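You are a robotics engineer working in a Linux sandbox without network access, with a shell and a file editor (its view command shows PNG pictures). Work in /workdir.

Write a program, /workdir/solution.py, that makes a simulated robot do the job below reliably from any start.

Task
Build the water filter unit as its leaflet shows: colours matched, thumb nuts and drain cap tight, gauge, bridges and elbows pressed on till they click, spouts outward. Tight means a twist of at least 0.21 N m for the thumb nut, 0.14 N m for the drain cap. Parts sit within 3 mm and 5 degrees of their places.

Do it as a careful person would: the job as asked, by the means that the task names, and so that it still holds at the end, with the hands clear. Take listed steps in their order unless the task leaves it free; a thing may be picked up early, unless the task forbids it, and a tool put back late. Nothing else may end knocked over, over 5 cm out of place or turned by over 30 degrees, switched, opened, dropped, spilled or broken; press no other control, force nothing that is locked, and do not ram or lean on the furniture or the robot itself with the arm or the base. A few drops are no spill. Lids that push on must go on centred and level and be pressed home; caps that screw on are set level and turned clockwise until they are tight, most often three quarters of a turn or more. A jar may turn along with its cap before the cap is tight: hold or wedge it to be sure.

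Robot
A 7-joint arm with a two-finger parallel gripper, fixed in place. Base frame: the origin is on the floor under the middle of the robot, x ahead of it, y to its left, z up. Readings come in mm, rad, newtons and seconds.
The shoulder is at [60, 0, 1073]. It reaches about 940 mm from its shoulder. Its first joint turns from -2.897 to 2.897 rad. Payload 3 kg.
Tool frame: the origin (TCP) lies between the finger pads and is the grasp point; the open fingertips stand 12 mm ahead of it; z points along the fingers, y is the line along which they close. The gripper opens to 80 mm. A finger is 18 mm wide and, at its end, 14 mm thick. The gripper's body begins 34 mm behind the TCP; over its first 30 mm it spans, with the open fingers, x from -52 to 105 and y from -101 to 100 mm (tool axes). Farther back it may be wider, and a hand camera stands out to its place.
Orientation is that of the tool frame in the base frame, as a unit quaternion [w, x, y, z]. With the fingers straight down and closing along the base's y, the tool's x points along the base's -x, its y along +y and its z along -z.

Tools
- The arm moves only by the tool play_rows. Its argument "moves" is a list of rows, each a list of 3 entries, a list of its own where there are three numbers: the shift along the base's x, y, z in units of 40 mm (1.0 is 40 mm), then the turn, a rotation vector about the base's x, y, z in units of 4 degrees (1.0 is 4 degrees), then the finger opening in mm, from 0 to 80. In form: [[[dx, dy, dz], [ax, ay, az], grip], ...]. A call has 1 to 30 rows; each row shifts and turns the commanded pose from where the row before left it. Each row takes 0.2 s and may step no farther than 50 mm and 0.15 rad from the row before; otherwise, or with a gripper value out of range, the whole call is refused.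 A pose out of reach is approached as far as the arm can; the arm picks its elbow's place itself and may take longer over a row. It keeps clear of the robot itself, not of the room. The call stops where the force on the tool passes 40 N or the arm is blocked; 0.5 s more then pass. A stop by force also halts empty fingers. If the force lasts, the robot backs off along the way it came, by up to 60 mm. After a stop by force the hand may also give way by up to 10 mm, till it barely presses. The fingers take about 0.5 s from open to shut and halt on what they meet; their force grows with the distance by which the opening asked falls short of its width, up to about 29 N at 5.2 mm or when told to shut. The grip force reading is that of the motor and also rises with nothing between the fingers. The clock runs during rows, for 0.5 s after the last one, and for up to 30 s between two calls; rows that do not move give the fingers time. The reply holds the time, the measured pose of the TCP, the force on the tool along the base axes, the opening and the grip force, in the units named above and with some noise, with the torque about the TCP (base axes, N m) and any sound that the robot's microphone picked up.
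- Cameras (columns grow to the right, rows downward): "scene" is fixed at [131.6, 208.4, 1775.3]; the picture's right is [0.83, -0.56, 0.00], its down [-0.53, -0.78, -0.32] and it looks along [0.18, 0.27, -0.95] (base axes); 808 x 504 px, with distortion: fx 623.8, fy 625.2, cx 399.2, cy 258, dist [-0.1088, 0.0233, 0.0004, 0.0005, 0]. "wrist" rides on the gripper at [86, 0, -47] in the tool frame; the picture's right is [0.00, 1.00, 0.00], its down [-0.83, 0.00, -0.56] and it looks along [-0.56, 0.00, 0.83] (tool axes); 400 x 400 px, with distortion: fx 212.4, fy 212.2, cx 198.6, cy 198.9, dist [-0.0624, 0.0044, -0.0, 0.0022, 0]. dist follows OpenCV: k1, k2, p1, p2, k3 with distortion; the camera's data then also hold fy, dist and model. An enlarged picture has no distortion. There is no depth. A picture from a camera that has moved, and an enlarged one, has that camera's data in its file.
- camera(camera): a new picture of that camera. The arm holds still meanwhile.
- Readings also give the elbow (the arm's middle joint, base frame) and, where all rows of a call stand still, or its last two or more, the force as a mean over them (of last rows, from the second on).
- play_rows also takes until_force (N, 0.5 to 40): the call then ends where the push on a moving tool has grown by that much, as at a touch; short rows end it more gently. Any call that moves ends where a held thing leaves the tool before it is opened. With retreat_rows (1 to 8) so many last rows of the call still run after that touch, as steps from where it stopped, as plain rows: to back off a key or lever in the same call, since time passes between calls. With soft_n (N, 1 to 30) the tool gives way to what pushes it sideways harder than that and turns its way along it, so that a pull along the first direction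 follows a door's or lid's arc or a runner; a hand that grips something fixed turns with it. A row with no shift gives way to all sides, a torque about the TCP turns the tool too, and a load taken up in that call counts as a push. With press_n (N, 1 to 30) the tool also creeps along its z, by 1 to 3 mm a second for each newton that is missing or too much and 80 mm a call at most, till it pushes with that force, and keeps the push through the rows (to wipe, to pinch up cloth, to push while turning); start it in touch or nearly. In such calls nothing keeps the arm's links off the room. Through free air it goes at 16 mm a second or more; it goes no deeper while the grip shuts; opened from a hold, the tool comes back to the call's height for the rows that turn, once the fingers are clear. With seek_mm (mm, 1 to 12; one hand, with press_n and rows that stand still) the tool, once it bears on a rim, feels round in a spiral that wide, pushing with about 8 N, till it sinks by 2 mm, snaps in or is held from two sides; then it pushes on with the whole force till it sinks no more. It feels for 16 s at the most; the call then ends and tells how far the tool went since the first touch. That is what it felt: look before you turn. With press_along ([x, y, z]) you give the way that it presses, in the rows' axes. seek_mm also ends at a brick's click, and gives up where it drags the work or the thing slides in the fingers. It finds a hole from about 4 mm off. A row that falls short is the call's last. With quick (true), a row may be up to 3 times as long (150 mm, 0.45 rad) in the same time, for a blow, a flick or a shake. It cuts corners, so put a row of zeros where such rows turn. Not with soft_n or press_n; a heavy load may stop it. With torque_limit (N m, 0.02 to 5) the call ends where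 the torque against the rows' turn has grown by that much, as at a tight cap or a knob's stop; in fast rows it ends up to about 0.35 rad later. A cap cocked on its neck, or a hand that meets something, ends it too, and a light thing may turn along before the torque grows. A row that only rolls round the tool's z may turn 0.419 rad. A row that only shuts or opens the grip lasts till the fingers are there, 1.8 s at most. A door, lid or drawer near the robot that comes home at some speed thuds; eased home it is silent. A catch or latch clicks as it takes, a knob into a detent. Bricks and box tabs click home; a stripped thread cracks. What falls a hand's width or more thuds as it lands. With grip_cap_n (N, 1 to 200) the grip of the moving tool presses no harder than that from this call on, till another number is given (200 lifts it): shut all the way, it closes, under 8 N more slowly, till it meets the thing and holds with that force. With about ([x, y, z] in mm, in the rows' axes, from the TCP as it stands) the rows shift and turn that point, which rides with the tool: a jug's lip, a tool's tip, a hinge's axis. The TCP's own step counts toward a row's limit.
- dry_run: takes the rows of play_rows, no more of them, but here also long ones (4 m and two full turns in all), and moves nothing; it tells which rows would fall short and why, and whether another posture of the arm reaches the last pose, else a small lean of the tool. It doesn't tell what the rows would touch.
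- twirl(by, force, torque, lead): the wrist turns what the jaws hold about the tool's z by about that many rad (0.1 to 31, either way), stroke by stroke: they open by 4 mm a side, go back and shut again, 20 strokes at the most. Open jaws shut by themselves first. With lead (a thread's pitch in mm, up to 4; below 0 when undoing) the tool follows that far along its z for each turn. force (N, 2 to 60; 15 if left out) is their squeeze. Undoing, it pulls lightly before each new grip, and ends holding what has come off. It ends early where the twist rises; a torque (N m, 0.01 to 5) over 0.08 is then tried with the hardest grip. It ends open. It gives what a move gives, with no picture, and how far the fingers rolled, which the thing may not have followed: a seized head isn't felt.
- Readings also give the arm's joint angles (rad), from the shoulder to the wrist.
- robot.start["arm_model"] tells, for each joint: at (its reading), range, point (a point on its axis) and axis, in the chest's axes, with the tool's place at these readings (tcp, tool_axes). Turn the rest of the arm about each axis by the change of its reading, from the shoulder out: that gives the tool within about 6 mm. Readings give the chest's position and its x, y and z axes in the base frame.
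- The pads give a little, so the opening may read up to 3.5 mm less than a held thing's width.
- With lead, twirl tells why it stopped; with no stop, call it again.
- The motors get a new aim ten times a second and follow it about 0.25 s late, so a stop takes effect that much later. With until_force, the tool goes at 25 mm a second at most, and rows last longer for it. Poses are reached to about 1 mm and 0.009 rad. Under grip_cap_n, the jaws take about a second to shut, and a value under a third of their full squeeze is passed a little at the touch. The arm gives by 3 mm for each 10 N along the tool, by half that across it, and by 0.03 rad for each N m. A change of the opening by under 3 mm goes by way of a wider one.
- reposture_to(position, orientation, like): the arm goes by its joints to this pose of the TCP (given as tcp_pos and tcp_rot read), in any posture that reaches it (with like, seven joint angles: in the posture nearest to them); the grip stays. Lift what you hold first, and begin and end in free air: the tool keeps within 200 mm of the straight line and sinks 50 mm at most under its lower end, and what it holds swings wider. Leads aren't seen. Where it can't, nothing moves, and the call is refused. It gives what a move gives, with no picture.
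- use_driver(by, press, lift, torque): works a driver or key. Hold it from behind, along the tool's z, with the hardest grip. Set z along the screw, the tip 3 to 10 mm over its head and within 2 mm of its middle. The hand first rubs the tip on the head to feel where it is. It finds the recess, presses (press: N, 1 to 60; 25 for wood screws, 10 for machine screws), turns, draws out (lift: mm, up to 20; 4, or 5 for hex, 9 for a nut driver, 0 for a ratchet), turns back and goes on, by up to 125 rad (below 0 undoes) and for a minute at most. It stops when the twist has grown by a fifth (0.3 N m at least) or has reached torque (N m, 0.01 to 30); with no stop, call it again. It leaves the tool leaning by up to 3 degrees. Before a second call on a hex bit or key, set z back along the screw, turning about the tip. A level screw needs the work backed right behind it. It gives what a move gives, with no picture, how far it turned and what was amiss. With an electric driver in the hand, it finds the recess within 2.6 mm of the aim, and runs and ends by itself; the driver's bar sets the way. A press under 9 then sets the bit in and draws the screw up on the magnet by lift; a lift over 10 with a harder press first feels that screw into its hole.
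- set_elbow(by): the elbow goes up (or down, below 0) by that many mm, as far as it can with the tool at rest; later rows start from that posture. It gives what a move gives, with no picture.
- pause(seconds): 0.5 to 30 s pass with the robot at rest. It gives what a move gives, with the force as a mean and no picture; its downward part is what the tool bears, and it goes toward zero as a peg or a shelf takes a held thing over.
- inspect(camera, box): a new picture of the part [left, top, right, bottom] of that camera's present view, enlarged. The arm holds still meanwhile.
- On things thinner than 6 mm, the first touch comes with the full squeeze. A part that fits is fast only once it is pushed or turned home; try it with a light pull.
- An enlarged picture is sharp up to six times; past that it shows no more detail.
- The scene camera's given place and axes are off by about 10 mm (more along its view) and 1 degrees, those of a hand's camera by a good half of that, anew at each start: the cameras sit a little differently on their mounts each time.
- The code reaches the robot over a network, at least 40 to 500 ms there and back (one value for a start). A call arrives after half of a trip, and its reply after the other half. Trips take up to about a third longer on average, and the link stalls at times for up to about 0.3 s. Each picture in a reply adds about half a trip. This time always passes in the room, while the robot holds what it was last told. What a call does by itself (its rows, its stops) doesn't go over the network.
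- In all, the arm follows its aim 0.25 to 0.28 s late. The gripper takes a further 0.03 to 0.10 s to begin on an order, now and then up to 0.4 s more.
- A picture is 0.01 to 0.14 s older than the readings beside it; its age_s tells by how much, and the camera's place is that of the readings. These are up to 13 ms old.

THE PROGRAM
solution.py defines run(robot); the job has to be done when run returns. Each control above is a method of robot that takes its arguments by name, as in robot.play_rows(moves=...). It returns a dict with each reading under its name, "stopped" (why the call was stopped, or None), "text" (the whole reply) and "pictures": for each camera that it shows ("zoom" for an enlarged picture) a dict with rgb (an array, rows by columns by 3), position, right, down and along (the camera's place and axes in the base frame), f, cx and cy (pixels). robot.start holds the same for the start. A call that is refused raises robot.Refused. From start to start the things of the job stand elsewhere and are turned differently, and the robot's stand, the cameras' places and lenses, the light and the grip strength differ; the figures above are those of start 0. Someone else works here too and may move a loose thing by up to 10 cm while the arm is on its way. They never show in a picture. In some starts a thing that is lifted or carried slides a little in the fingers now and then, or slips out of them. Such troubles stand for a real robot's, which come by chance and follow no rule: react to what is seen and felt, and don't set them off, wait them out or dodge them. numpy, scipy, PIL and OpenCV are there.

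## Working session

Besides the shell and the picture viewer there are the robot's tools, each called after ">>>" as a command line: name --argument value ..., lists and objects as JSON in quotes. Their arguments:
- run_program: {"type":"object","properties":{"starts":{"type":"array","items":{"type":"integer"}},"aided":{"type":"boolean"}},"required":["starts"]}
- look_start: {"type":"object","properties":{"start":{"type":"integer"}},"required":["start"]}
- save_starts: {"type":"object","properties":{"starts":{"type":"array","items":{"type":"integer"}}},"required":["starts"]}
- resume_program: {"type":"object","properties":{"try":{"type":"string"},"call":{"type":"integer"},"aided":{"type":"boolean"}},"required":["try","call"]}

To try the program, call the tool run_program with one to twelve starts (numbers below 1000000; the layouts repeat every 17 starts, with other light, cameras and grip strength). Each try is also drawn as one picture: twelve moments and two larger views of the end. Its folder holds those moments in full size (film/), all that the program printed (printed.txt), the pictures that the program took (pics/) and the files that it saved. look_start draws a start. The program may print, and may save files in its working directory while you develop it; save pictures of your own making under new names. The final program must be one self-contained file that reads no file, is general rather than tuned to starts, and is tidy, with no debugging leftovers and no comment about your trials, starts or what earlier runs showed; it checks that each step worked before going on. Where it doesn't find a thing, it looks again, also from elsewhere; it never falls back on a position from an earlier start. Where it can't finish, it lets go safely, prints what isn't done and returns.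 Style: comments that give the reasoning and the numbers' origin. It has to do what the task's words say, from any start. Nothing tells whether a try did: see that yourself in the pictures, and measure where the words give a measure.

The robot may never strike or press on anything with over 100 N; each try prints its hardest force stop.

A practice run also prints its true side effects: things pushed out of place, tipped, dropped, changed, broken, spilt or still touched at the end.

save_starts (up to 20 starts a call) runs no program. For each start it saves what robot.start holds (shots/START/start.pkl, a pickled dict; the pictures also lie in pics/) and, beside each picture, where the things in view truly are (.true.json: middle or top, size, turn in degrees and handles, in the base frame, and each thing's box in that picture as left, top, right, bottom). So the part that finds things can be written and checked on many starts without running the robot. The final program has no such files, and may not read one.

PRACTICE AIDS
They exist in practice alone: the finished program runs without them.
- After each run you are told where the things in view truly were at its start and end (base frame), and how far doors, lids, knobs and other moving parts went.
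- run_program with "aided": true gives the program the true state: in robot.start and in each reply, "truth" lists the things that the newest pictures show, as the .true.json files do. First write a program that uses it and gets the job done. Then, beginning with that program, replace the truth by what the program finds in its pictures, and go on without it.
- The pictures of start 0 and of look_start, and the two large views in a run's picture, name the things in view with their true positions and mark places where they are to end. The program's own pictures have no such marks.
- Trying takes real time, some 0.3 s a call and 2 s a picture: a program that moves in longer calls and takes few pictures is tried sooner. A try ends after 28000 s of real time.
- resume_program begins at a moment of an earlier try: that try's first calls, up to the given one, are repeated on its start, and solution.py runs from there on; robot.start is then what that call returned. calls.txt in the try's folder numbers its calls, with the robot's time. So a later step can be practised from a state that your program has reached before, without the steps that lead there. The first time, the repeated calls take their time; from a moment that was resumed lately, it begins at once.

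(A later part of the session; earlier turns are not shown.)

```bash
cd /workdir && ls -la . src dev && cat src/00_head.py src/10_vision.py
```

```text
.:
total 84
drwxr-xr-x  9 agent agent  4096 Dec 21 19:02 .
drwxr-xr-x 22 root  root   4096 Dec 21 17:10 ..
drwxr-xr-x  2 agent agent  4096 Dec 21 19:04 __pycache__
drwxr-xr-x  2 agent agent  4096 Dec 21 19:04 dev
drwxr-xr-x  2 agent agent  4096 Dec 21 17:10 pics
drwxr-xr-x 24 agent agent  4096 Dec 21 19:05 runs
drwxr-xr-x 19 agent agent  4096 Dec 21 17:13 shots
-rw-r--r--  1 agent agent 44165 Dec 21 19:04 solution.py
drwxr-xr-x  2 agent agent  4096 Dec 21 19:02 src
drwxr-xr-x  3 agent agent  4096 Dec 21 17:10 start0

dev:
total 12260
drwxr-xr-x 2 agent agent    4096 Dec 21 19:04 .
drwxr-xr-x 9 agent agent    4096 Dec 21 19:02 ..
-rw-r--r-- 1 agent agent     900 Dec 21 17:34 armview.py
-rw-r--r-- 1 agent agent     948 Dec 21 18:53 bias.py
-rwxr-xr-x 1 agent agent     343 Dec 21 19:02 build.sh
-rw-r--r-- 1 agent agent     610 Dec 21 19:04 c2.py
-rw-r--r-- 1 agent agent     949 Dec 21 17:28 cal0.py
-rw-r--r-- 1 agent agent    1511 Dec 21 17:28 cal1.py
-rw-r--r-- 1 agent agent    3122 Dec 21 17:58 exp2.py
-rw-r--r-- 1 agent agent    1893 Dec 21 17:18 exp_common.py
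-rw-r--r-- 1 agent agent     784 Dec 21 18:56 fb.py
-rw-r--r-- 1 agent agent    1105 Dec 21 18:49 fing.py
-rw-r--r-- 1 agent agent     244 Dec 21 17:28 fix0.pkl
-rw-r--r-- 1 agent agent     316 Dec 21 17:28 fix1.pkl
-rw-r--r-- 1 agent agent    1109 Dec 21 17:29 geo1.py
-rw-r--r-- 1 agent agent    2074 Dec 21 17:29 geo2.py
-rw-r--r-- 1 agent agent    1484 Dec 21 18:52 ih.py
-rw-r--r-- 1 agent agent     416 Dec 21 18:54 ik.py
-rw-r--r-- 1 agent agent   92660 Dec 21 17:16 lay.png
-rw-r--r-- 1 agent agent    1125 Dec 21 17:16 lay.py
-rw-r--r-- 1 agent agent    5099 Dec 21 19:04 lib.py
-rw-r--r-- 1 agent agent     728 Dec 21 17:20 lt.py
-rw-r--r-- 1 agent agent 3520520 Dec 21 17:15 m0.png
-rw-r--r-- 1 agent agent 3381350 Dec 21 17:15 m1.png
-rw-r--r-- 1 agent agent 2975122 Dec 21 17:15 m2.png
-rwxr-xr-x 1 agent agent      72 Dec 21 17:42 mk.sh
-rw-r--r-- 1 agent agent     904 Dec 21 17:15 mont.py
-rw-r--r-- 1 agent agent     715 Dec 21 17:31 rect.py
-rw-r--r-- 1 agent agent  647934 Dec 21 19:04 t.png
-rw-r--r-- 1 agent agent 1804043 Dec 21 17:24 t1.png
-rw-r--r-- 1 agent agent     635 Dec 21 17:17 tile.py
-rw-r--r-- 1 agent agent    1389 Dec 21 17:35 tri.py
-rw-r--r-- 1 agent agent    2666 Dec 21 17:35 tri2.py
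-rw-r--r-- 1 agent agent    1838 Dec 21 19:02 wrap.py

src:
total 64
drwxr-xr-x 2 agent agent  4096 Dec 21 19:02 .
drwxr-xr-x 9 agent agent  4096 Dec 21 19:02 ..
-rw-r--r-- 1 agent agent  1821 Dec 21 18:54 00_head.py
-rw-r--r-- 1 agent agent 12079 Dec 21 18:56 10_vision.py
-rw-r--r-- 1 agent agent  9004 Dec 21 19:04 20_arm.py
-rw-r--r-- 1 agent agent  3673 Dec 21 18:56 30_parts.py
-rw-r--r-- 1 agent agent  2265 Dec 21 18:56 40_room.py
-rw-r--r-- 1 agent agent  5483 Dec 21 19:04 50_sight.py
-rw-r--r-- 1 agent agent  4139 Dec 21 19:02 60_plan.py
-rw-r--r-- 1 agent agent  3853 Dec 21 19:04 70_job.py
"""Builds the water filter unit in the leaflet's order."""
import itertools
import re
from dataclasses import dataclass, field

import cv2
import numpy as np
from scipy.ndimage import gaussian_filter1d
from scipy.optimize import least_squares
from scipy.spatial import ConvexHull
from scipy.spatial.transform import Rotation

# Lengths are in mm, angles in rad and forces in N, unless a name says otherwise.
UP = np.array([0.0, 0.0, 1.0])
DEG = np.pi / 180


# ---------------------------------------------------------------- poses

def unit(v):
    return np.asarray(v, float) / np.linalg.norm(v)


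def wrap(angle, period=2 * np.pi):
    return (angle + period / 2) % period - period / 2


def turn(rotvec):
    return Rotation.from_rotvec(rotvec).as_matrix()


def rotvec(matrix):
    return Rotation.from_matrix(matrix).as_rotvec()


class Pose:
    """A rigid placement: pose(points) maps points, pose @ other chains placements."""

    def __init__(self, p=(0, 0, 0), R=None):
        self.p = np.array(p, float)
        self.R = np.eye(3) if R is None else np.array(R, float)

    @staticmethod
    def flat(x, y, z, yaw=0.0):
        return Pose((x, y, z), turn(yaw * UP))

    def __call__(self, points):
        return np.asarray(points, float) @ self.R.T + self.p

    def __matmul__(self, other):
        return Pose(self(other.p), self.R @ other.R)

    def inv(self):
        return Pose(-self.p @ self.R, self.R.T)

    def shifted(self, by):
        return Pose(self.p + by, self.R)

    def nudged(self, six):
        """Shifted and turned along and about its own axes."""
        return self @ Pose(six[:3], turn(six[3:6]))

    @property
    def yaw(self):
        return np.arctan2(self.R[1, 0], self.R[0, 0])

    @property
    def tilt(self):
        return np.arccos(np.clip(self.R[2, 2], -1, 1))


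# ---------------------------------------------------------------- pictures

class View:
    """A picture and the camera that took it; fix corrects the camera's given place."""

    def __init__(self, picture, fix=None):
        self.rgb = np.ascontiguousarray(picture["rgb"])
        axes = np.array([picture[k] for k in ("right", "down", "along")], float).T
        u, _, vt = np.linalg.svd(axes)
        self.given = Pose(picture["position"], u @ vt)
        self.pose = self.given if fix is None else self.given.nudged(fix)
        self.f = np.array([picture["f"], picture.get("fy", picture["f"])], float)
        self.c = np.array([picture["cx"], picture["cy"]], float)
        self.dist = np.array(picture.get("dist", np.zeros(5)), float)
        self.size = np.array(self.rgb.shape[1::-1])
        self.smooth = cv2.GaussianBlur(self.rgb.astype(np.float32), (0, 0), 0.8)
        self.gain = np.ones(3, np.float32)
        self.grey = 128.0
        self.hiders, self.tool, self.maps = [], None, {}

    def balance(self, gain=None):
        """Sets the colour balance, if none is given from the pale grey of bench and paper."""
        pixels = self.smooth[::4, ::4].reshape(-1, 3)
        value = pixels.max(1)
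        pale = pixels[(np.ptp(pixels, axis=1) < 0.25 * value) & (value > 0.75 * np.median(value))]
        pale = np.median(pale if len(pale) > 50 else pixels, axis=0) + 1
        self.gain = pale.mean() / pale if gain is None else gain
        self.grey, self.maps = pale.mean(), {}

    def paint(self, colour):
        """How much each pixel looks like this paint."""
        if colour not in self.maps:
            self.maps[colour] = likeness(self.smooth * self.gain, colour, self.grey)
        return self.maps[colour]

    def distort(self, xy):
        k1, k2, p1, p2, k3 = self.dist
        x, y = xy[..., 0], xy[..., 1]
        # The lens polynomial holds only inside the picture, so it is frozen beyond.
        r2 = np.minimum(x * x + y * y, 2.5)
        k = 1 + r2 * (k1 + r2 * (k2 + r2 * k3))
        return np.stack([x * k + 2 * p1 * x * y + p2 * (r2 + 2 * x * x),
                         y * k + p1 * (r2 + 2 * y * y) + 2 * p2 * x * y], -1)

    def project(self, points, pose=None):
        pose = pose or self.pose
        q = (np.asarray(points, float) - pose.p) @ pose.R
        xy = q[..., :2] / np.maximum(q[..., 2:], 1.0)
        return (self.distort(xy) if self.dist.any() else xy) * self.f + self.c

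    def rays(self, uv):
        want = (np.asarray(uv, float) - self.c) / self.f
        xy = want.copy()
        for _ in range(8 if self.dist.any() else 0):
            xy += want - self.distort(xy)
        return np.concatenate([xy, np.ones_like(xy[..., :1])], -1) @ self.pose.R.T

    def on_level(self, uv, z):
        """Where the rays of these pixels meet the level z."""
        d = self.rays(uv)
        return self.pose.p + d * (z - self.pose.p[2]) / np.minimum(d[..., 2:], -1e-3)

    def inside(self, uv, margin=0):
        return np.all((uv >= margin) & (uv <= self.size - 1 - margin), axis=-1)

    def px_per_mm(self, point):
        return self.f[0] / max((point - self.pose.p) @ self.pose.R[:, 2], 20.0)

    def sample(self, uv):
        """White-balanced colours at the pixels uv (rows by columns by 2)."""
        uv = np.asarray(uv, np.float32)
        return self.gain * cv2.remap(self.smooth, uv[..., 0], uv[..., 1], cv2.INTER_LINEAR,
                                     borderMode=cv2.BORDER_REPLICATE)


def ramp(x, zero, one):
    return np.clip((x - zero) / (one - zero), 0, 1)


# Middle and half width of each paint's hue (degrees), and the least saturation.
HUES = {"red": (3, 15, 0.42), "orange": (26, 13, 0.45), "brass": (40, 14, 0.45),
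        "yellow": (46, 13, 0.45), "green": (100, 30, 0.35), "teal": (180, 22, 0.4),
        "blue": (220, 20, 0.45)}


def likeness(rgb, colour, grey=128.0):
    """From 0 to 1, how much pixels look like a paint; grey is the bench's brightness."""
    hsv = cv2.cvtColor(np.asarray(rgb, np.float32) / 255, cv2.COLOR_RGB2HSV)
    hue, sat, value = hsv[..., 0], hsv[..., 1], hsv[..., 2] * 255
    if colour == "black":
        return ramp(value / grey, 0.62, 0.42) * ramp(sat, 0.5, 0.35)
    if colour == "white":
        return ramp(value / grey, 1.08, 1.25) * ramp(sat, 0.25, 0.15)
    middle, half, least = HUES[colour]
    return (ramp(np.abs(wrap(hue - middle, 360)), half + 4, half - 2)
            * ramp(sat, least - 0.12, least + 0.08) * ramp(value, 12, 28))


# ---------------------------------------------------------------- shapes

class Solid:
    """A convex piece of a thing, given by its corners. Colour None only hides others."""

    def __init__(self, points, colour):
        self.points = np.asarray(points, float)
        self.colour = colour
        self.faces = np.unique(ConvexHull(self.points).equations.round(6), axis=0)

    def placed(self, pose, hide=False):
        other = object.__new__(Solid)
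        other.points, other.colour = pose(self.points), None if hide else self.colour
        normals = self.faces[:, :3] @ pose.R.T
        other.faces = np.column_stack([normals, self.faces[:, 3] - normals @ pose.p])
        return other

    def depth(self, eye, rays):
        """How far each ray runs till it enters this solid; inf where it misses."""
        slope = rays @ self.faces[:, :3].T
        with np.errstate(divide="ignore", invalid="ignore"):
            t = -(self.faces[:, :3] @ eye + self.faces[:, 3]) / slope
        enter = np.where(slope < 0, t, 0).max(axis=1)
        leave = np.where(slope > 0, t, np.inf).min(axis=1)
        return np.where(enter < leave, enter, np.inf)


def lathe(profile, colour, at=(0, 0, 0), along_x=False):
    """A turned solid from (height, radius) pairs, upright or lying along x."""
    a = np.arange(40) * 2 * np.pi / 40
    points = np.vstack([np.column_stack([r * np.cos(a), r * np.sin(a), np.full(40, h)])
                        for h, r in profile])
    return Solid((points[:, [2, 0, 1]] if along_x else points) + at, colour)


def block(xs, ys, zs, colour):
    return Solid(list(itertools.product(xs, ys, zs)), colour)


def placed(solids, pose, hide=False):
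    return [s.placed(pose, hide) for s in solids]


def front_solid(view, solids, uv):
    """The index of the solid seen at each pixel; len(solids) where there is none."""
    rays = view.rays(uv)
    depths = [s.depth(view.pose.p, rays) for s in solids] + [np.full(len(uv), 1e9)]
    return np.argmin(depths, axis=0)


def outline(view, solids, paints, spacing=5.0):
    """Visible points on the borders of the painted areas.

    Gives the points in space, the normals in the picture (out of the paint) and the paints.
    """
    points, normals, owner = [], [], []
    for i, solid in enumerate(solids):
        if solid.colour is None:
            continue
        uv = view.project(solid.points)
        ring = cv2.convexHull(uv.astype(np.float32), returnPoints=False).ravel()
        ring = np.append(ring, ring[0])
        sides = np.diff(uv[ring], axis=0)
        lengths = np.linalg.norm(sides, axis=1) + 1e-9
        run = np.append(0, np.cumsum(lengths))
        at = np.linspace(0, run[-1], int(np.clip(run[-1] / spacing, 24, 220)), endpoint=False)
        at += at[1] / 2
        k = np.searchsorted(run, at) - 1
        share = ((at - run[k]) / lengths[k])[:, None]
        points.append(solid.points[ring[k]] * (1 - share) + solid.points[ring[k + 1]] * share)
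        normal = sides[k][:, ::-1] * [1, -1] / lengths[k][:, None]
        normals.append(normal * np.sign(np.sum(normal * (uv[ring[k]] - uv.mean(0)), 1))[:, None])
        owner.append(np.full(len(k), i))
    points, normals, owner = np.vstack(points), np.vstack(normals), np.concatenate(owner)
    uv = view.project(points)
    colours = np.array([s.colour or "hidden" for s in solids] + ["beyond"])
    inner = front_solid(view, solids, uv - 0.7 * normals)
    within, without = colours[inner], colours[front_solid(view, solids, uv + 1.5 * normals)]
    painted = np.isin(within, paints)
    keep = ((inner == owner) & (within != without) & (without != "hidden")
            & (painted | np.isin(without, paints)) & view.inside(uv, 4))
    normals = np.where(painted[:, None], normals, -normals)
    return points[keep], normals[keep], np.where(painted, within, without)[keep]


def find_edges(view, uv, normals, paints, reach):
    """Searches along each normal for the paint's end: the offsets (px) and which were found."""
    side = 3
    steps = np.arange(-reach - side, reach + side + 1)
    where = uv[:, None] + normals[:, None] * steps[:, None]
    rgb = view.sample(where)
    like = np.zeros(rgb.shape[:2])
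    for paint in set(paints):
        like[paints == paint] = likeness(rgb[paints == paint], paint, view.grey)
    total = np.cumsum(np.pad(like, ((0, 0), (1, 0))), axis=1)
    k = np.arange(side, len(steps) - side)
    drop = (total[:, k] - total[:, k - side] - total[:, k + side + 1] + total[:, k + 1]) / side
    drop *= view.inside(where[:, k], 2)
    best = np.argmax(drop * (1 - 0.4 * np.abs(steps[k]) / (reach + 1)), axis=1)
    rows = np.arange(len(uv))
    # The steepest change of colour nearby is the edge itself, whatever the thresholds.
    slope = np.linalg.norm(gaussian_filter1d(rgb, 0.8, axis=1, order=1), axis=2)
    near = k[best][:, None] + np.arange(-2, 3)
    peak = near[rows, np.argmax(slope[rows[:, None], near], axis=1)]
    a, b, c = slope[rows, peak - 1], slope[rows, peak], slope[rows, peak + 1]
    fine = np.clip(0.5 * (c - a) / np.maximum(2 * b - a - c, 1e-6), -0.7, 0.7)
    return steps[peak] + fine, drop[rows, best] > 0.4


def fit(views, solids, paints, pose_of, start, prior, reaches=(5, 2.5, 1.2, 0.8), hiders=(),
        camera_of=None):
    """Moves a thing until its outline lies on the pictures' edges.

    pose_of(x) places the thing, prior holds the spread of each number in x about start,
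    and reaches are the search widths in mm. With camera_of(view, x) the cameras move too.
    Gives x and the share of the outline that lies on an edge.
    """
    start = np.array(start, float)
    x, share = start.copy(), 0.0
    for reach in reaches:
        pose, marks, total = pose_of(x), [], 0
        scene = placed(solids, pose)
        for view in views:
            if camera_of:
                view.pose = camera_of(view, x)
            points, normals, colours = outline(view, scene + list(hiders) + view.hiders, paints)
            if len(points) < 6:
                continue
            scale = view.px_per_mm(points.mean(0))
            uv = view.project(points)
            offsets, found = find_edges(view, uv, normals, colours, int(max(reach * scale, 3)))
            total += len(points)
            marks.append((view, pose.inv()(points[found]), normals[found],
                          (uv + normals * offsets[:, None])[found], max(1.0, 0.25 * scale)))
        if sum(len(m[1]) for m in marks) < 10:
            return x, 0.0

        def misses(x):
            """Distances from outline to edge, in units of a pixel or 0.25 mm, the larger."""
            pose = pose_of(x)
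            return np.concatenate([
                np.sum((view.project(pose(points), camera_of and camera_of(view, x)) - edge)
                       * normals, axis=1) / grain for view, points, normals, edge, grain in marks])

        for width in (4 * reach + 1, 2 * reach + 1, reach + 0.5):
            miss = misses(x)
            slopes = np.column_stack([(misses(x + d) - miss) / d.sum()
                                      for d in np.diag(np.minimum(prior, 1) * 1e-3)])
            # Cauchy weights drop stray edges; neighbouring points are far from independent.
            weight = 0.3 / (1 + (miss / width) ** 2) ** 2
            normal = slopes.T * weight @ slopes + np.diag(1 / np.square(prior))
            x = x - np.linalg.solve(normal, slopes.T @ (weight * miss) + (x - start) / np.square(prior))
        share = np.sum(np.abs(misses(x)) < 2) / total
    if camera_of:
        for view in views:
            view.pose = camera_of(view, x)
    return x, share
```

```bash
cd /workdir && cat src/20_arm.py src/30_parts.py src/40_room.py
```

```text
# ---------------------------------------------------------------- the arm's build

class Chain:
    """The arm's kinematics, from the model that the robot gives."""

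    def __init__(self, start):
        model = start["arm_model"]
        chest = Pose(start["chest position"], np.array(start["chest axes"]).T)
        self.zero = np.array(model["at"])
        self.low, self.high = np.array(model["range"]).T
        self.points = chest(model["point"])
        self.axes = np.array([unit(a) for a in model["axis"]]) @ chest.R.T
        self.tool = chest @ Pose(model["tcp"], turn(rotvec(np.array(model["tool_axes"]).T)))
        self.cross = np.cross(np.eye(3), self.axes[:, None])
        self.shoulder = self.points[0]

    def forward(self, q):
        """For joint angles (n by 7): the joints' points and axes, the tool's place and axes."""
        q = np.atleast_2d(q) - self.zero
        R, t = np.broadcast_to(np.eye(3), (len(q), 3, 3)), np.zeros((len(q), 3))
        points, axes = [], []
        for i, K in enumerate(self.cross):
            points.append(R @ self.points[i] + t)
            axes.append(R @ self.axes[i])
            R = R @ (np.eye(3) + np.sin(q[:, i, None, None]) * K
                     + (1 - np.cos(q[:, i, None, None])) * (K @ K))
            t = points[-1] - R @ self.points[i]
        return np.stack(points, 1), np.stack(axes, 1), R @ self.tool.p + t, R @ self.tool.R

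    def solve(self, goals, seed=None):
        """Joint angles for each tool pose, and whether it is reached.

        The third joint stays at its seed, which keeps the elbow up, over the arm's plane.
        """
        p, R = np.array([g.p for g in goals]), np.array([g.R for g in goals])
        if seed is None:
            bearing = np.arctan2(*(p - self.shoulder).T[1::-1])
            middle = (self.low[6] + self.high[6]) / 2
            q = np.tile([0, 0.3, 0, 1.9, 0, 0.8, 0], (len(p), 1))
            q[:, 0] = bearing
            q[:, 6] = middle + wrap(bearing - np.arctan2(-R[:, 0, 1], R[:, 1, 1]) - middle)
        else:
            q = np.array(np.broadcast_to(seed, (len(p), 7)), float)
        # The arm is straight at 0.47 rad of the elbow; the wrist keeps a reserve for drift.
        low, high = self.low + [.1, .1, 0, .45, .1, .1, .2], self.high - [.1, .1, 0, .05, .1, .1, .2]
        for _ in range(40):
            points, axes, tcp, tool = self.forward(q)
            miss = np.hstack([(p - tcp) / 200, rotvec(R @ tool.transpose(0, 2, 1))])
            if np.abs(miss).max() < 1e-3:
                break
            slopes = np.concatenate([np.cross(axes, tcp[:, None] - points) / 200, axes], 2)
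            slopes[:, 2] = 0
            normal = slopes.transpose(0, 2, 1) @ slopes + 1e-3 * np.eye(6)
            step = (slopes @ np.linalg.solve(normal, miss[..., None]))[..., 0]
            step *= 0.4 / np.maximum(np.abs(step).max(1, keepdims=True), 0.4)
            q = np.clip(q + step, low, high)
        return q, np.abs(miss).max(1) < 3e-3

    def balls(self, q, opening):
        """Balls (x, y, z, radius) that cover the fingers, the hand and the arm, per posture."""
        points, axes, tcp, R = self.forward(q)
        finger = FINGER_BALLS + [0, opening / 2, 0, 0]
        fingers, hand = (in_frames(b, tcp, R) for b in
                         (np.vstack([finger, finger * [1, -1, 1, 1]]), HAND_BALLS))
        wrist = np.stack([axes[:, 4], axes[:, 5], np.cross(axes[:, 4], axes[:, 5])], 2)
        return fingers, hand, in_frames(FOREARM_BALLS, points[:, 5], wrist)


def grid(*values):
    return np.array(list(itertools.product(*map(np.atleast_1d, values))), float)


def in_frames(balls, origins, axes):
    centres = balls[:, :3] @ axes.transpose(0, 2, 1) + origins[:, None]
    return np.concatenate([centres, np.broadcast_to(balls[:, 3:], (*centres.shape[:2], 1))], 2)


# The robot's shape: the gripper's given sizes, the rest as the cameras show it.
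FINGERTIP = 12.3
FINGER_BALLS = np.vstack([grid([-5.5, 5.5], [3.5, 10.5], [8.3, 1, -6], 4),
                          [(0, 15, -12, 10), (0, 22, -22, 10), (0, 29, -32, 10)]])
HAND_BALLS = np.vstack([
    grid([-21, -7, 7, 21], np.linspace(-92, 92, 15), -44, 10.5),  # the palm
    grid(0, np.linspace(-72, 72, 5), [-68, -98], 32),             # the body
    grid(-41, [-11, 11], [-51, -68, -85], 13),                    # the box at its back
    grid([79, 94], [-10, 10], [-51, -66], 13), [(52, 0, -80, 22)],  # the camera on its stalk
    grid(-48, [-48, 48], -115, 22), grid(0, 0, [-140, -190, -245], 47)])  # the last link
# From the wrist's centre: along the forearm, along the wrist's axis, across both.
FOREARM_BALLS = np.array([(0, -20, 0, 54), (0, 20, 0, 54), (0, 80, 0, 54), (-50, 80, 0, 52),
                          (-100, 75, 0, 48), (-150, 55, 0, 48), (-200, 20, 0, 58),
                          (-250, 0, 0, 60), (-310, 0, 0, 62), (-384, 0, 0, 65)], float)


def finger_solids(opening):
    """What the gripper hides from its own camera, in the tool's frame."""
    solids = [block((-29, 29), (-102, 102), (-126, -36), None)]
    for side in (-1, 1):
        for half, corners in ((8, [(0, 12.3), (13.5, 12.3), (0, -8.5), (14, -8.5)]),
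                              (10, [(7, -5), (15, -1), (20, -37), (38, -37)])):
            solids.append(Solid([(x, side * (opening / 2 + y), z)
                                 for x in (-half, half) for y, z in corners], None))
    return solids


def hand_axes(yaw, lean=0.0):
    """The fingers point down and, with lean, toward yaw; the camera is on the far side of that."""
    return turn(yaw * UP) @ turn([0, -lean, 0]) @ np.diag([-1.0, 1, -1])


# ---------------------------------------------------------------- moving

class Setback(Exception):
    """A try went wrong in a way that a fresh look and another try may mend."""


class Arm:
    """Moves the tool and keeps the newest readings."""

    def __init__(self, robot):
        self.robot, self.state = robot, robot.start
        self.chain = Chain(robot.start)
        self.grip = float(np.clip(robot.start["width"], 0, 80))
        self.clicks, self.at_rest = 0, False

    @property
    def pose(self):
        w, x, y, z = self.state["tcp_rot"]
        return Pose(self.state["tcp_pos"], Rotation.from_quat([x, y, z, w]).as_matrix())

    @property
    def q(self):
        return np.array(self.state["joint angles"], float)

    @property
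    def width(self):
        return self.state["width"]

    def call(self, name, **arguments):
        """Runs a control; tells whether it ran to its end."""
        self.state = getattr(self.robot, name)(**arguments)
        heard = "".join(re.findall(r"heard:.*", self.state["text"]))
        self.clicks += bool(re.search("snap|click", heard))
        self.at_rest = name == "pause"
        return not self.state["stopped"]

    def rest(self):
        """The arm still creeps by some tenths of a mm when a move returns."""
        if not self.at_rest:
            self.call("pause", seconds=0.5)

    def play(self, steps, **how):
        """Plays (shift, turn) steps as rows, whose units are 40 mm and 4 degrees."""
        rows = [[(np.asarray(shift) / 40).tolist(), (np.asarray(spin) / (4 * DEG)).tolist(),
                 self.grip] for shift, spin in steps]
        return all(self.call("play_rows", moves=rows[i:i + 30], **how)
                   for i in range(0, len(rows), 30))

    def follow(self, poses, step=40.0, **how):
        """Goes through these poses on straight lines, in rows of at most step mm and 0.14 rad."""
        steps = []
        for a, b in zip([self.pose] + poses, poses):
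            shift, spin = b.p - a.p, rotvec(b.R @ a.R.T)
            n = int(max(np.linalg.norm(shift) / step, np.linalg.norm(spin) / 0.14)) + 1
            steps += [(shift / n, spin / n)] * n
        return self.play(steps, **how)

    def rise(self, by, step=30.0, **how):
        return self.follow([self.pose.shifted(by * UP)], step, **how)

    def stand(self, rows, **how):
        return self.play([(np.zeros(3), np.zeros(3))] * rows, **how)

    def fingers(self, opening):
        self.grip = float(np.clip(opening, 0, 80))
        self.stand(1)

    def settle(self, goal, q=None, within=0.45):
        """Rows end up to some mm off; moves by the joints end within half a mm or so."""
        x, y, z, w = Rotation.from_matrix(goal.R).as_quat()
        aim = goal.p.copy()
        for _ in range(5):
            try:
                if not self.call("reposture_to", position=aim.tolist(), orientation=[w, x, y, z],
                                 like=(self.q if q is None else q).tolist()):
                    return False
            except self.robot.Refused:
                return self.follow([goal], 10)
            if within < 1:
                self.rest()
            miss = self.pose.p - goal.p
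            if np.linalg.norm(miss * [1, 1, 0.6]) < within or np.linalg.norm(miss) > 3 + within:
                break
            aim -= 0.4 * miss
        return np.linalg.norm(miss) < 1.5 + within
# ---------------------------------------------------------------- the kit
# Sizes are as measured in close pictures. Each part's origin is the middle of its foot.

@dataclass(eq=False)
class Kind:
    name: str
    solids: list
    paints: tuple      # the colours by which it is found
    width: float       # between the pads
    grip: float        # the TCP's height over its foot
    period: float = 0  # the turn after which it looks the same; 0 for round things
    count: int = 1


def cartridge(colour):
    return Kind(f"{colour} cartridge", [
        lathe([(24.4, 22.2), (120.2, 22.2)], colour), lathe([(0, 22), (24.4, 22)], "plastic"),
        lathe([(120.2, 22), (126, 22), (130, 18)], "plastic"),
        lathe([(130, 7), (147, 7), (148.7, 5.5)], "plastic")], (colour,), 44, 117)


def pipe_leg(x, colour):
    return lathe([(0, 8.5), (28, 8.5), (30, 6.5)], colour, (x, 0, 0))


def elbow(colour):
    return Kind(f"{colour} elbow", [
        pipe_leg(0, colour), lathe([(0, 6), (17, 6)], colour, (0, 0, 22.5), True),
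        lathe([(17, 4), (22.7, 4)], "plastic", (0, 0, 22.5), True)], (colour,), 17, 19, 2 * np.pi)


CAP = Kind("drain cap", [lathe([(0, 13.4), (18, 13.4)], "black")], ("black",), 27, 15.5)
GAUGE = Kind("gauge", [lathe([(28, 16.5), (28.3, 16.5)], "white"), lathe([(14, 19), (28, 19)], "steel"),
                       lathe([(0, 11.5), (14, 11.5)], "stem")], ("white",), 38, 23)
CARTRIDGES = {colour: cartridge(colour) for colour in ("orange", "black", "teal", "green")}
RING = Kind("seal ring", [lathe([(0, 13), (0.5, 13.5), (7.3, 13.5), (7.8, 13)], "red")], ("red",),
            27, 13.6, count=4)
HEAD = Kind("head", [block((-156, 156), (-21, 21), (0, 22), "white")]
            + [block(xs, (-21, 21), (22, 22.3), colour)
               for xs, colour in (((-124, -106), "red"), ((106, 124), "blue"))]
            + [lathe([(22, 4), (33, 4), (34, 3)], "steel", (x, 0, 0))
               for x in (-96, -72, -40, -16, 16, 40, 72, 96)],
            ("red", "blue", "white"), 42, 16, 2 * np.pi)
NUT = Kind("thumb nut", [lathe([(5.5, 15), (15, 15)], "brass"), lathe([(0, 8), (5.5, 8)], "brass")],
           ("brass",), 30, 15, count=2)
BRIDGE = Kind("bridge", [pipe_leg(-16, "yellow"), pipe_leg(16, "yellow"),
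                         lathe([(-16, 7), (16, 7)], "yellow", (0, 0, 22), True)], ("yellow",),
              14, 21, np.pi, 3)
ELBOWS = {colour: elbow(colour) for colour in ("red", "blue")}
KINDS = [HEAD, *CARTRIDGES.values(), GAUGE, CAP, BRIDGE, NUT, RING, *ELBOWS.values()]

# The base's frame: x runs from IN to OUT, z is the height over the bench.
PLATE_TOP, SOCKET_TOP, SHOULDER, SPIGOT_TOP = 26.0, 42.0, 156.0, 174.7
HEAD_SEAT, HEAD_TOP, NIPPLE_TOP, STUD_TOP = 164.6, 186.6, 198.6, 203.0
ROW_Y, SOCKET_XS, POST_XS = 24.0, (-84, -28, 28, 84), (-142, 142)
LABEL_SPOTS = np.array([(-134, -34, 26.4), (134, -34, 26.4)])
LABELS = [block((x - 12, x + 12), (y - 12, y + 12), (z - 0.1, z), colour)
          for (x, y, z), colour in zip(LABEL_SPOTS, ("red", "blue"))]
PLATE = block((-160, 160), (-60, 60), (0, PLATE_TOP), "plate")
FITTINGS = ([lathe([(26, 26.7), (SOCKET_TOP, 26.7)], "socket", (x, ROW_Y, 0)) for x in SOCKET_XS]
            + [lathe(profile, "post", (x, ROW_Y, 0)) for x in POST_XS for profile in
               ([(26, 7), (HEAD_SEAT, 7)], [(HEAD_SEAT, 4), (STUD_TOP, 4)])])
BASE = Kind("base", [*LABELS, PLATE, *FITTINGS], ("red", "blue"), 120, 0, 2 * np.pi)


@dataclass(eq=False)
class Thing:
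    kind: Kind
    pose: Pose

    @property
    def solids(self):
        return placed(self.kind.solids, self.pose)

    @property
    def hiders(self):
        return placed(self.kind.solids, self.pose, hide=True)
# ---------------------------------------------------------------- room to move
# What stands on the bench is a set of upright columns with rounded boxes for their plan:
# x, y, yaw, half length, half width, rounding, top. Since they are solid from the bench up,
# a hand that is clear at its lowest point was clear all the way down.

NEED = np.array([1.5, 4.0, 10.0])   # least gaps for fingers, hand and arm, given how well each is placed
WANT = np.array([8.0, 20.0, 35.0])  # beyond these, more room counts for nothing


def columns_of(solids):
    rows = []
    for solid in solids:
        plan = solid.points[:, :2].astype(np.float32)
        (x, y), (a, b), angle = cv2.minAreaRect(plan)
        is_round = cv2.contourArea(cv2.convexHull(plan)) < 0.85 * a * b
        r = min(a, b) / 2 * is_round
        rows.append((x, y, angle * DEG, a / 2 - r, b / 2 - r, r, solid.points[:, 2].max()))
    return np.reshape(rows, (-1, 7))


def gaps(balls, columns, reach=40.0):
    """For each set of balls (sets by balls by 4), the least distance to a column, up to reach."""
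    size = balls[..., 3:] + reach
    low, high = (balls[..., :3] - size).min((0, 1)), (balls[..., :3] + size).max((0, 1))
    span = np.hypot(columns[:, 3:4], columns[:, 4:5]) + columns[:, 5:6]
    columns = columns[np.all((columns[:, :2] + span > low[:2]) & (columns[:, :2] - span < high[:2]), 1)
                      & (columns[:, 6] > low[2])]
    x, y, yaw, a, b, r, top = columns.astype(np.float32).T
    least = []
    for one in balls.astype(np.float32):
        dx, dy, dz = one[:, :1] - x, one[:, 1:2] - y, one[:, 2:3] - top
        u = np.abs(dx * np.cos(yaw) + dy * np.sin(yaw)) - a
        v = np.abs(dy * np.cos(yaw) - dx * np.sin(yaw)) - b
        side = np.hypot(np.maximum(u, 0), np.maximum(v, 0)) + np.minimum(np.maximum(u, v), 0) - r
        gap = np.hypot(np.maximum(side, 0), np.maximum(dz, 0)) + np.minimum(np.maximum(side, dz), 0)
        least.append(np.min(gap - one[:, 3:], initial=reach))
    return np.array(least)


def strain(room):
    """0 where there is all the room wanted, 1 for each gap that is barely enough, inf below."""
    short = np.maximum(WANT - room, 0) / (WANT - NEED)
    return np.where((room < NEED).any(-1), np.inf, np.square(short).sum(-1))
```

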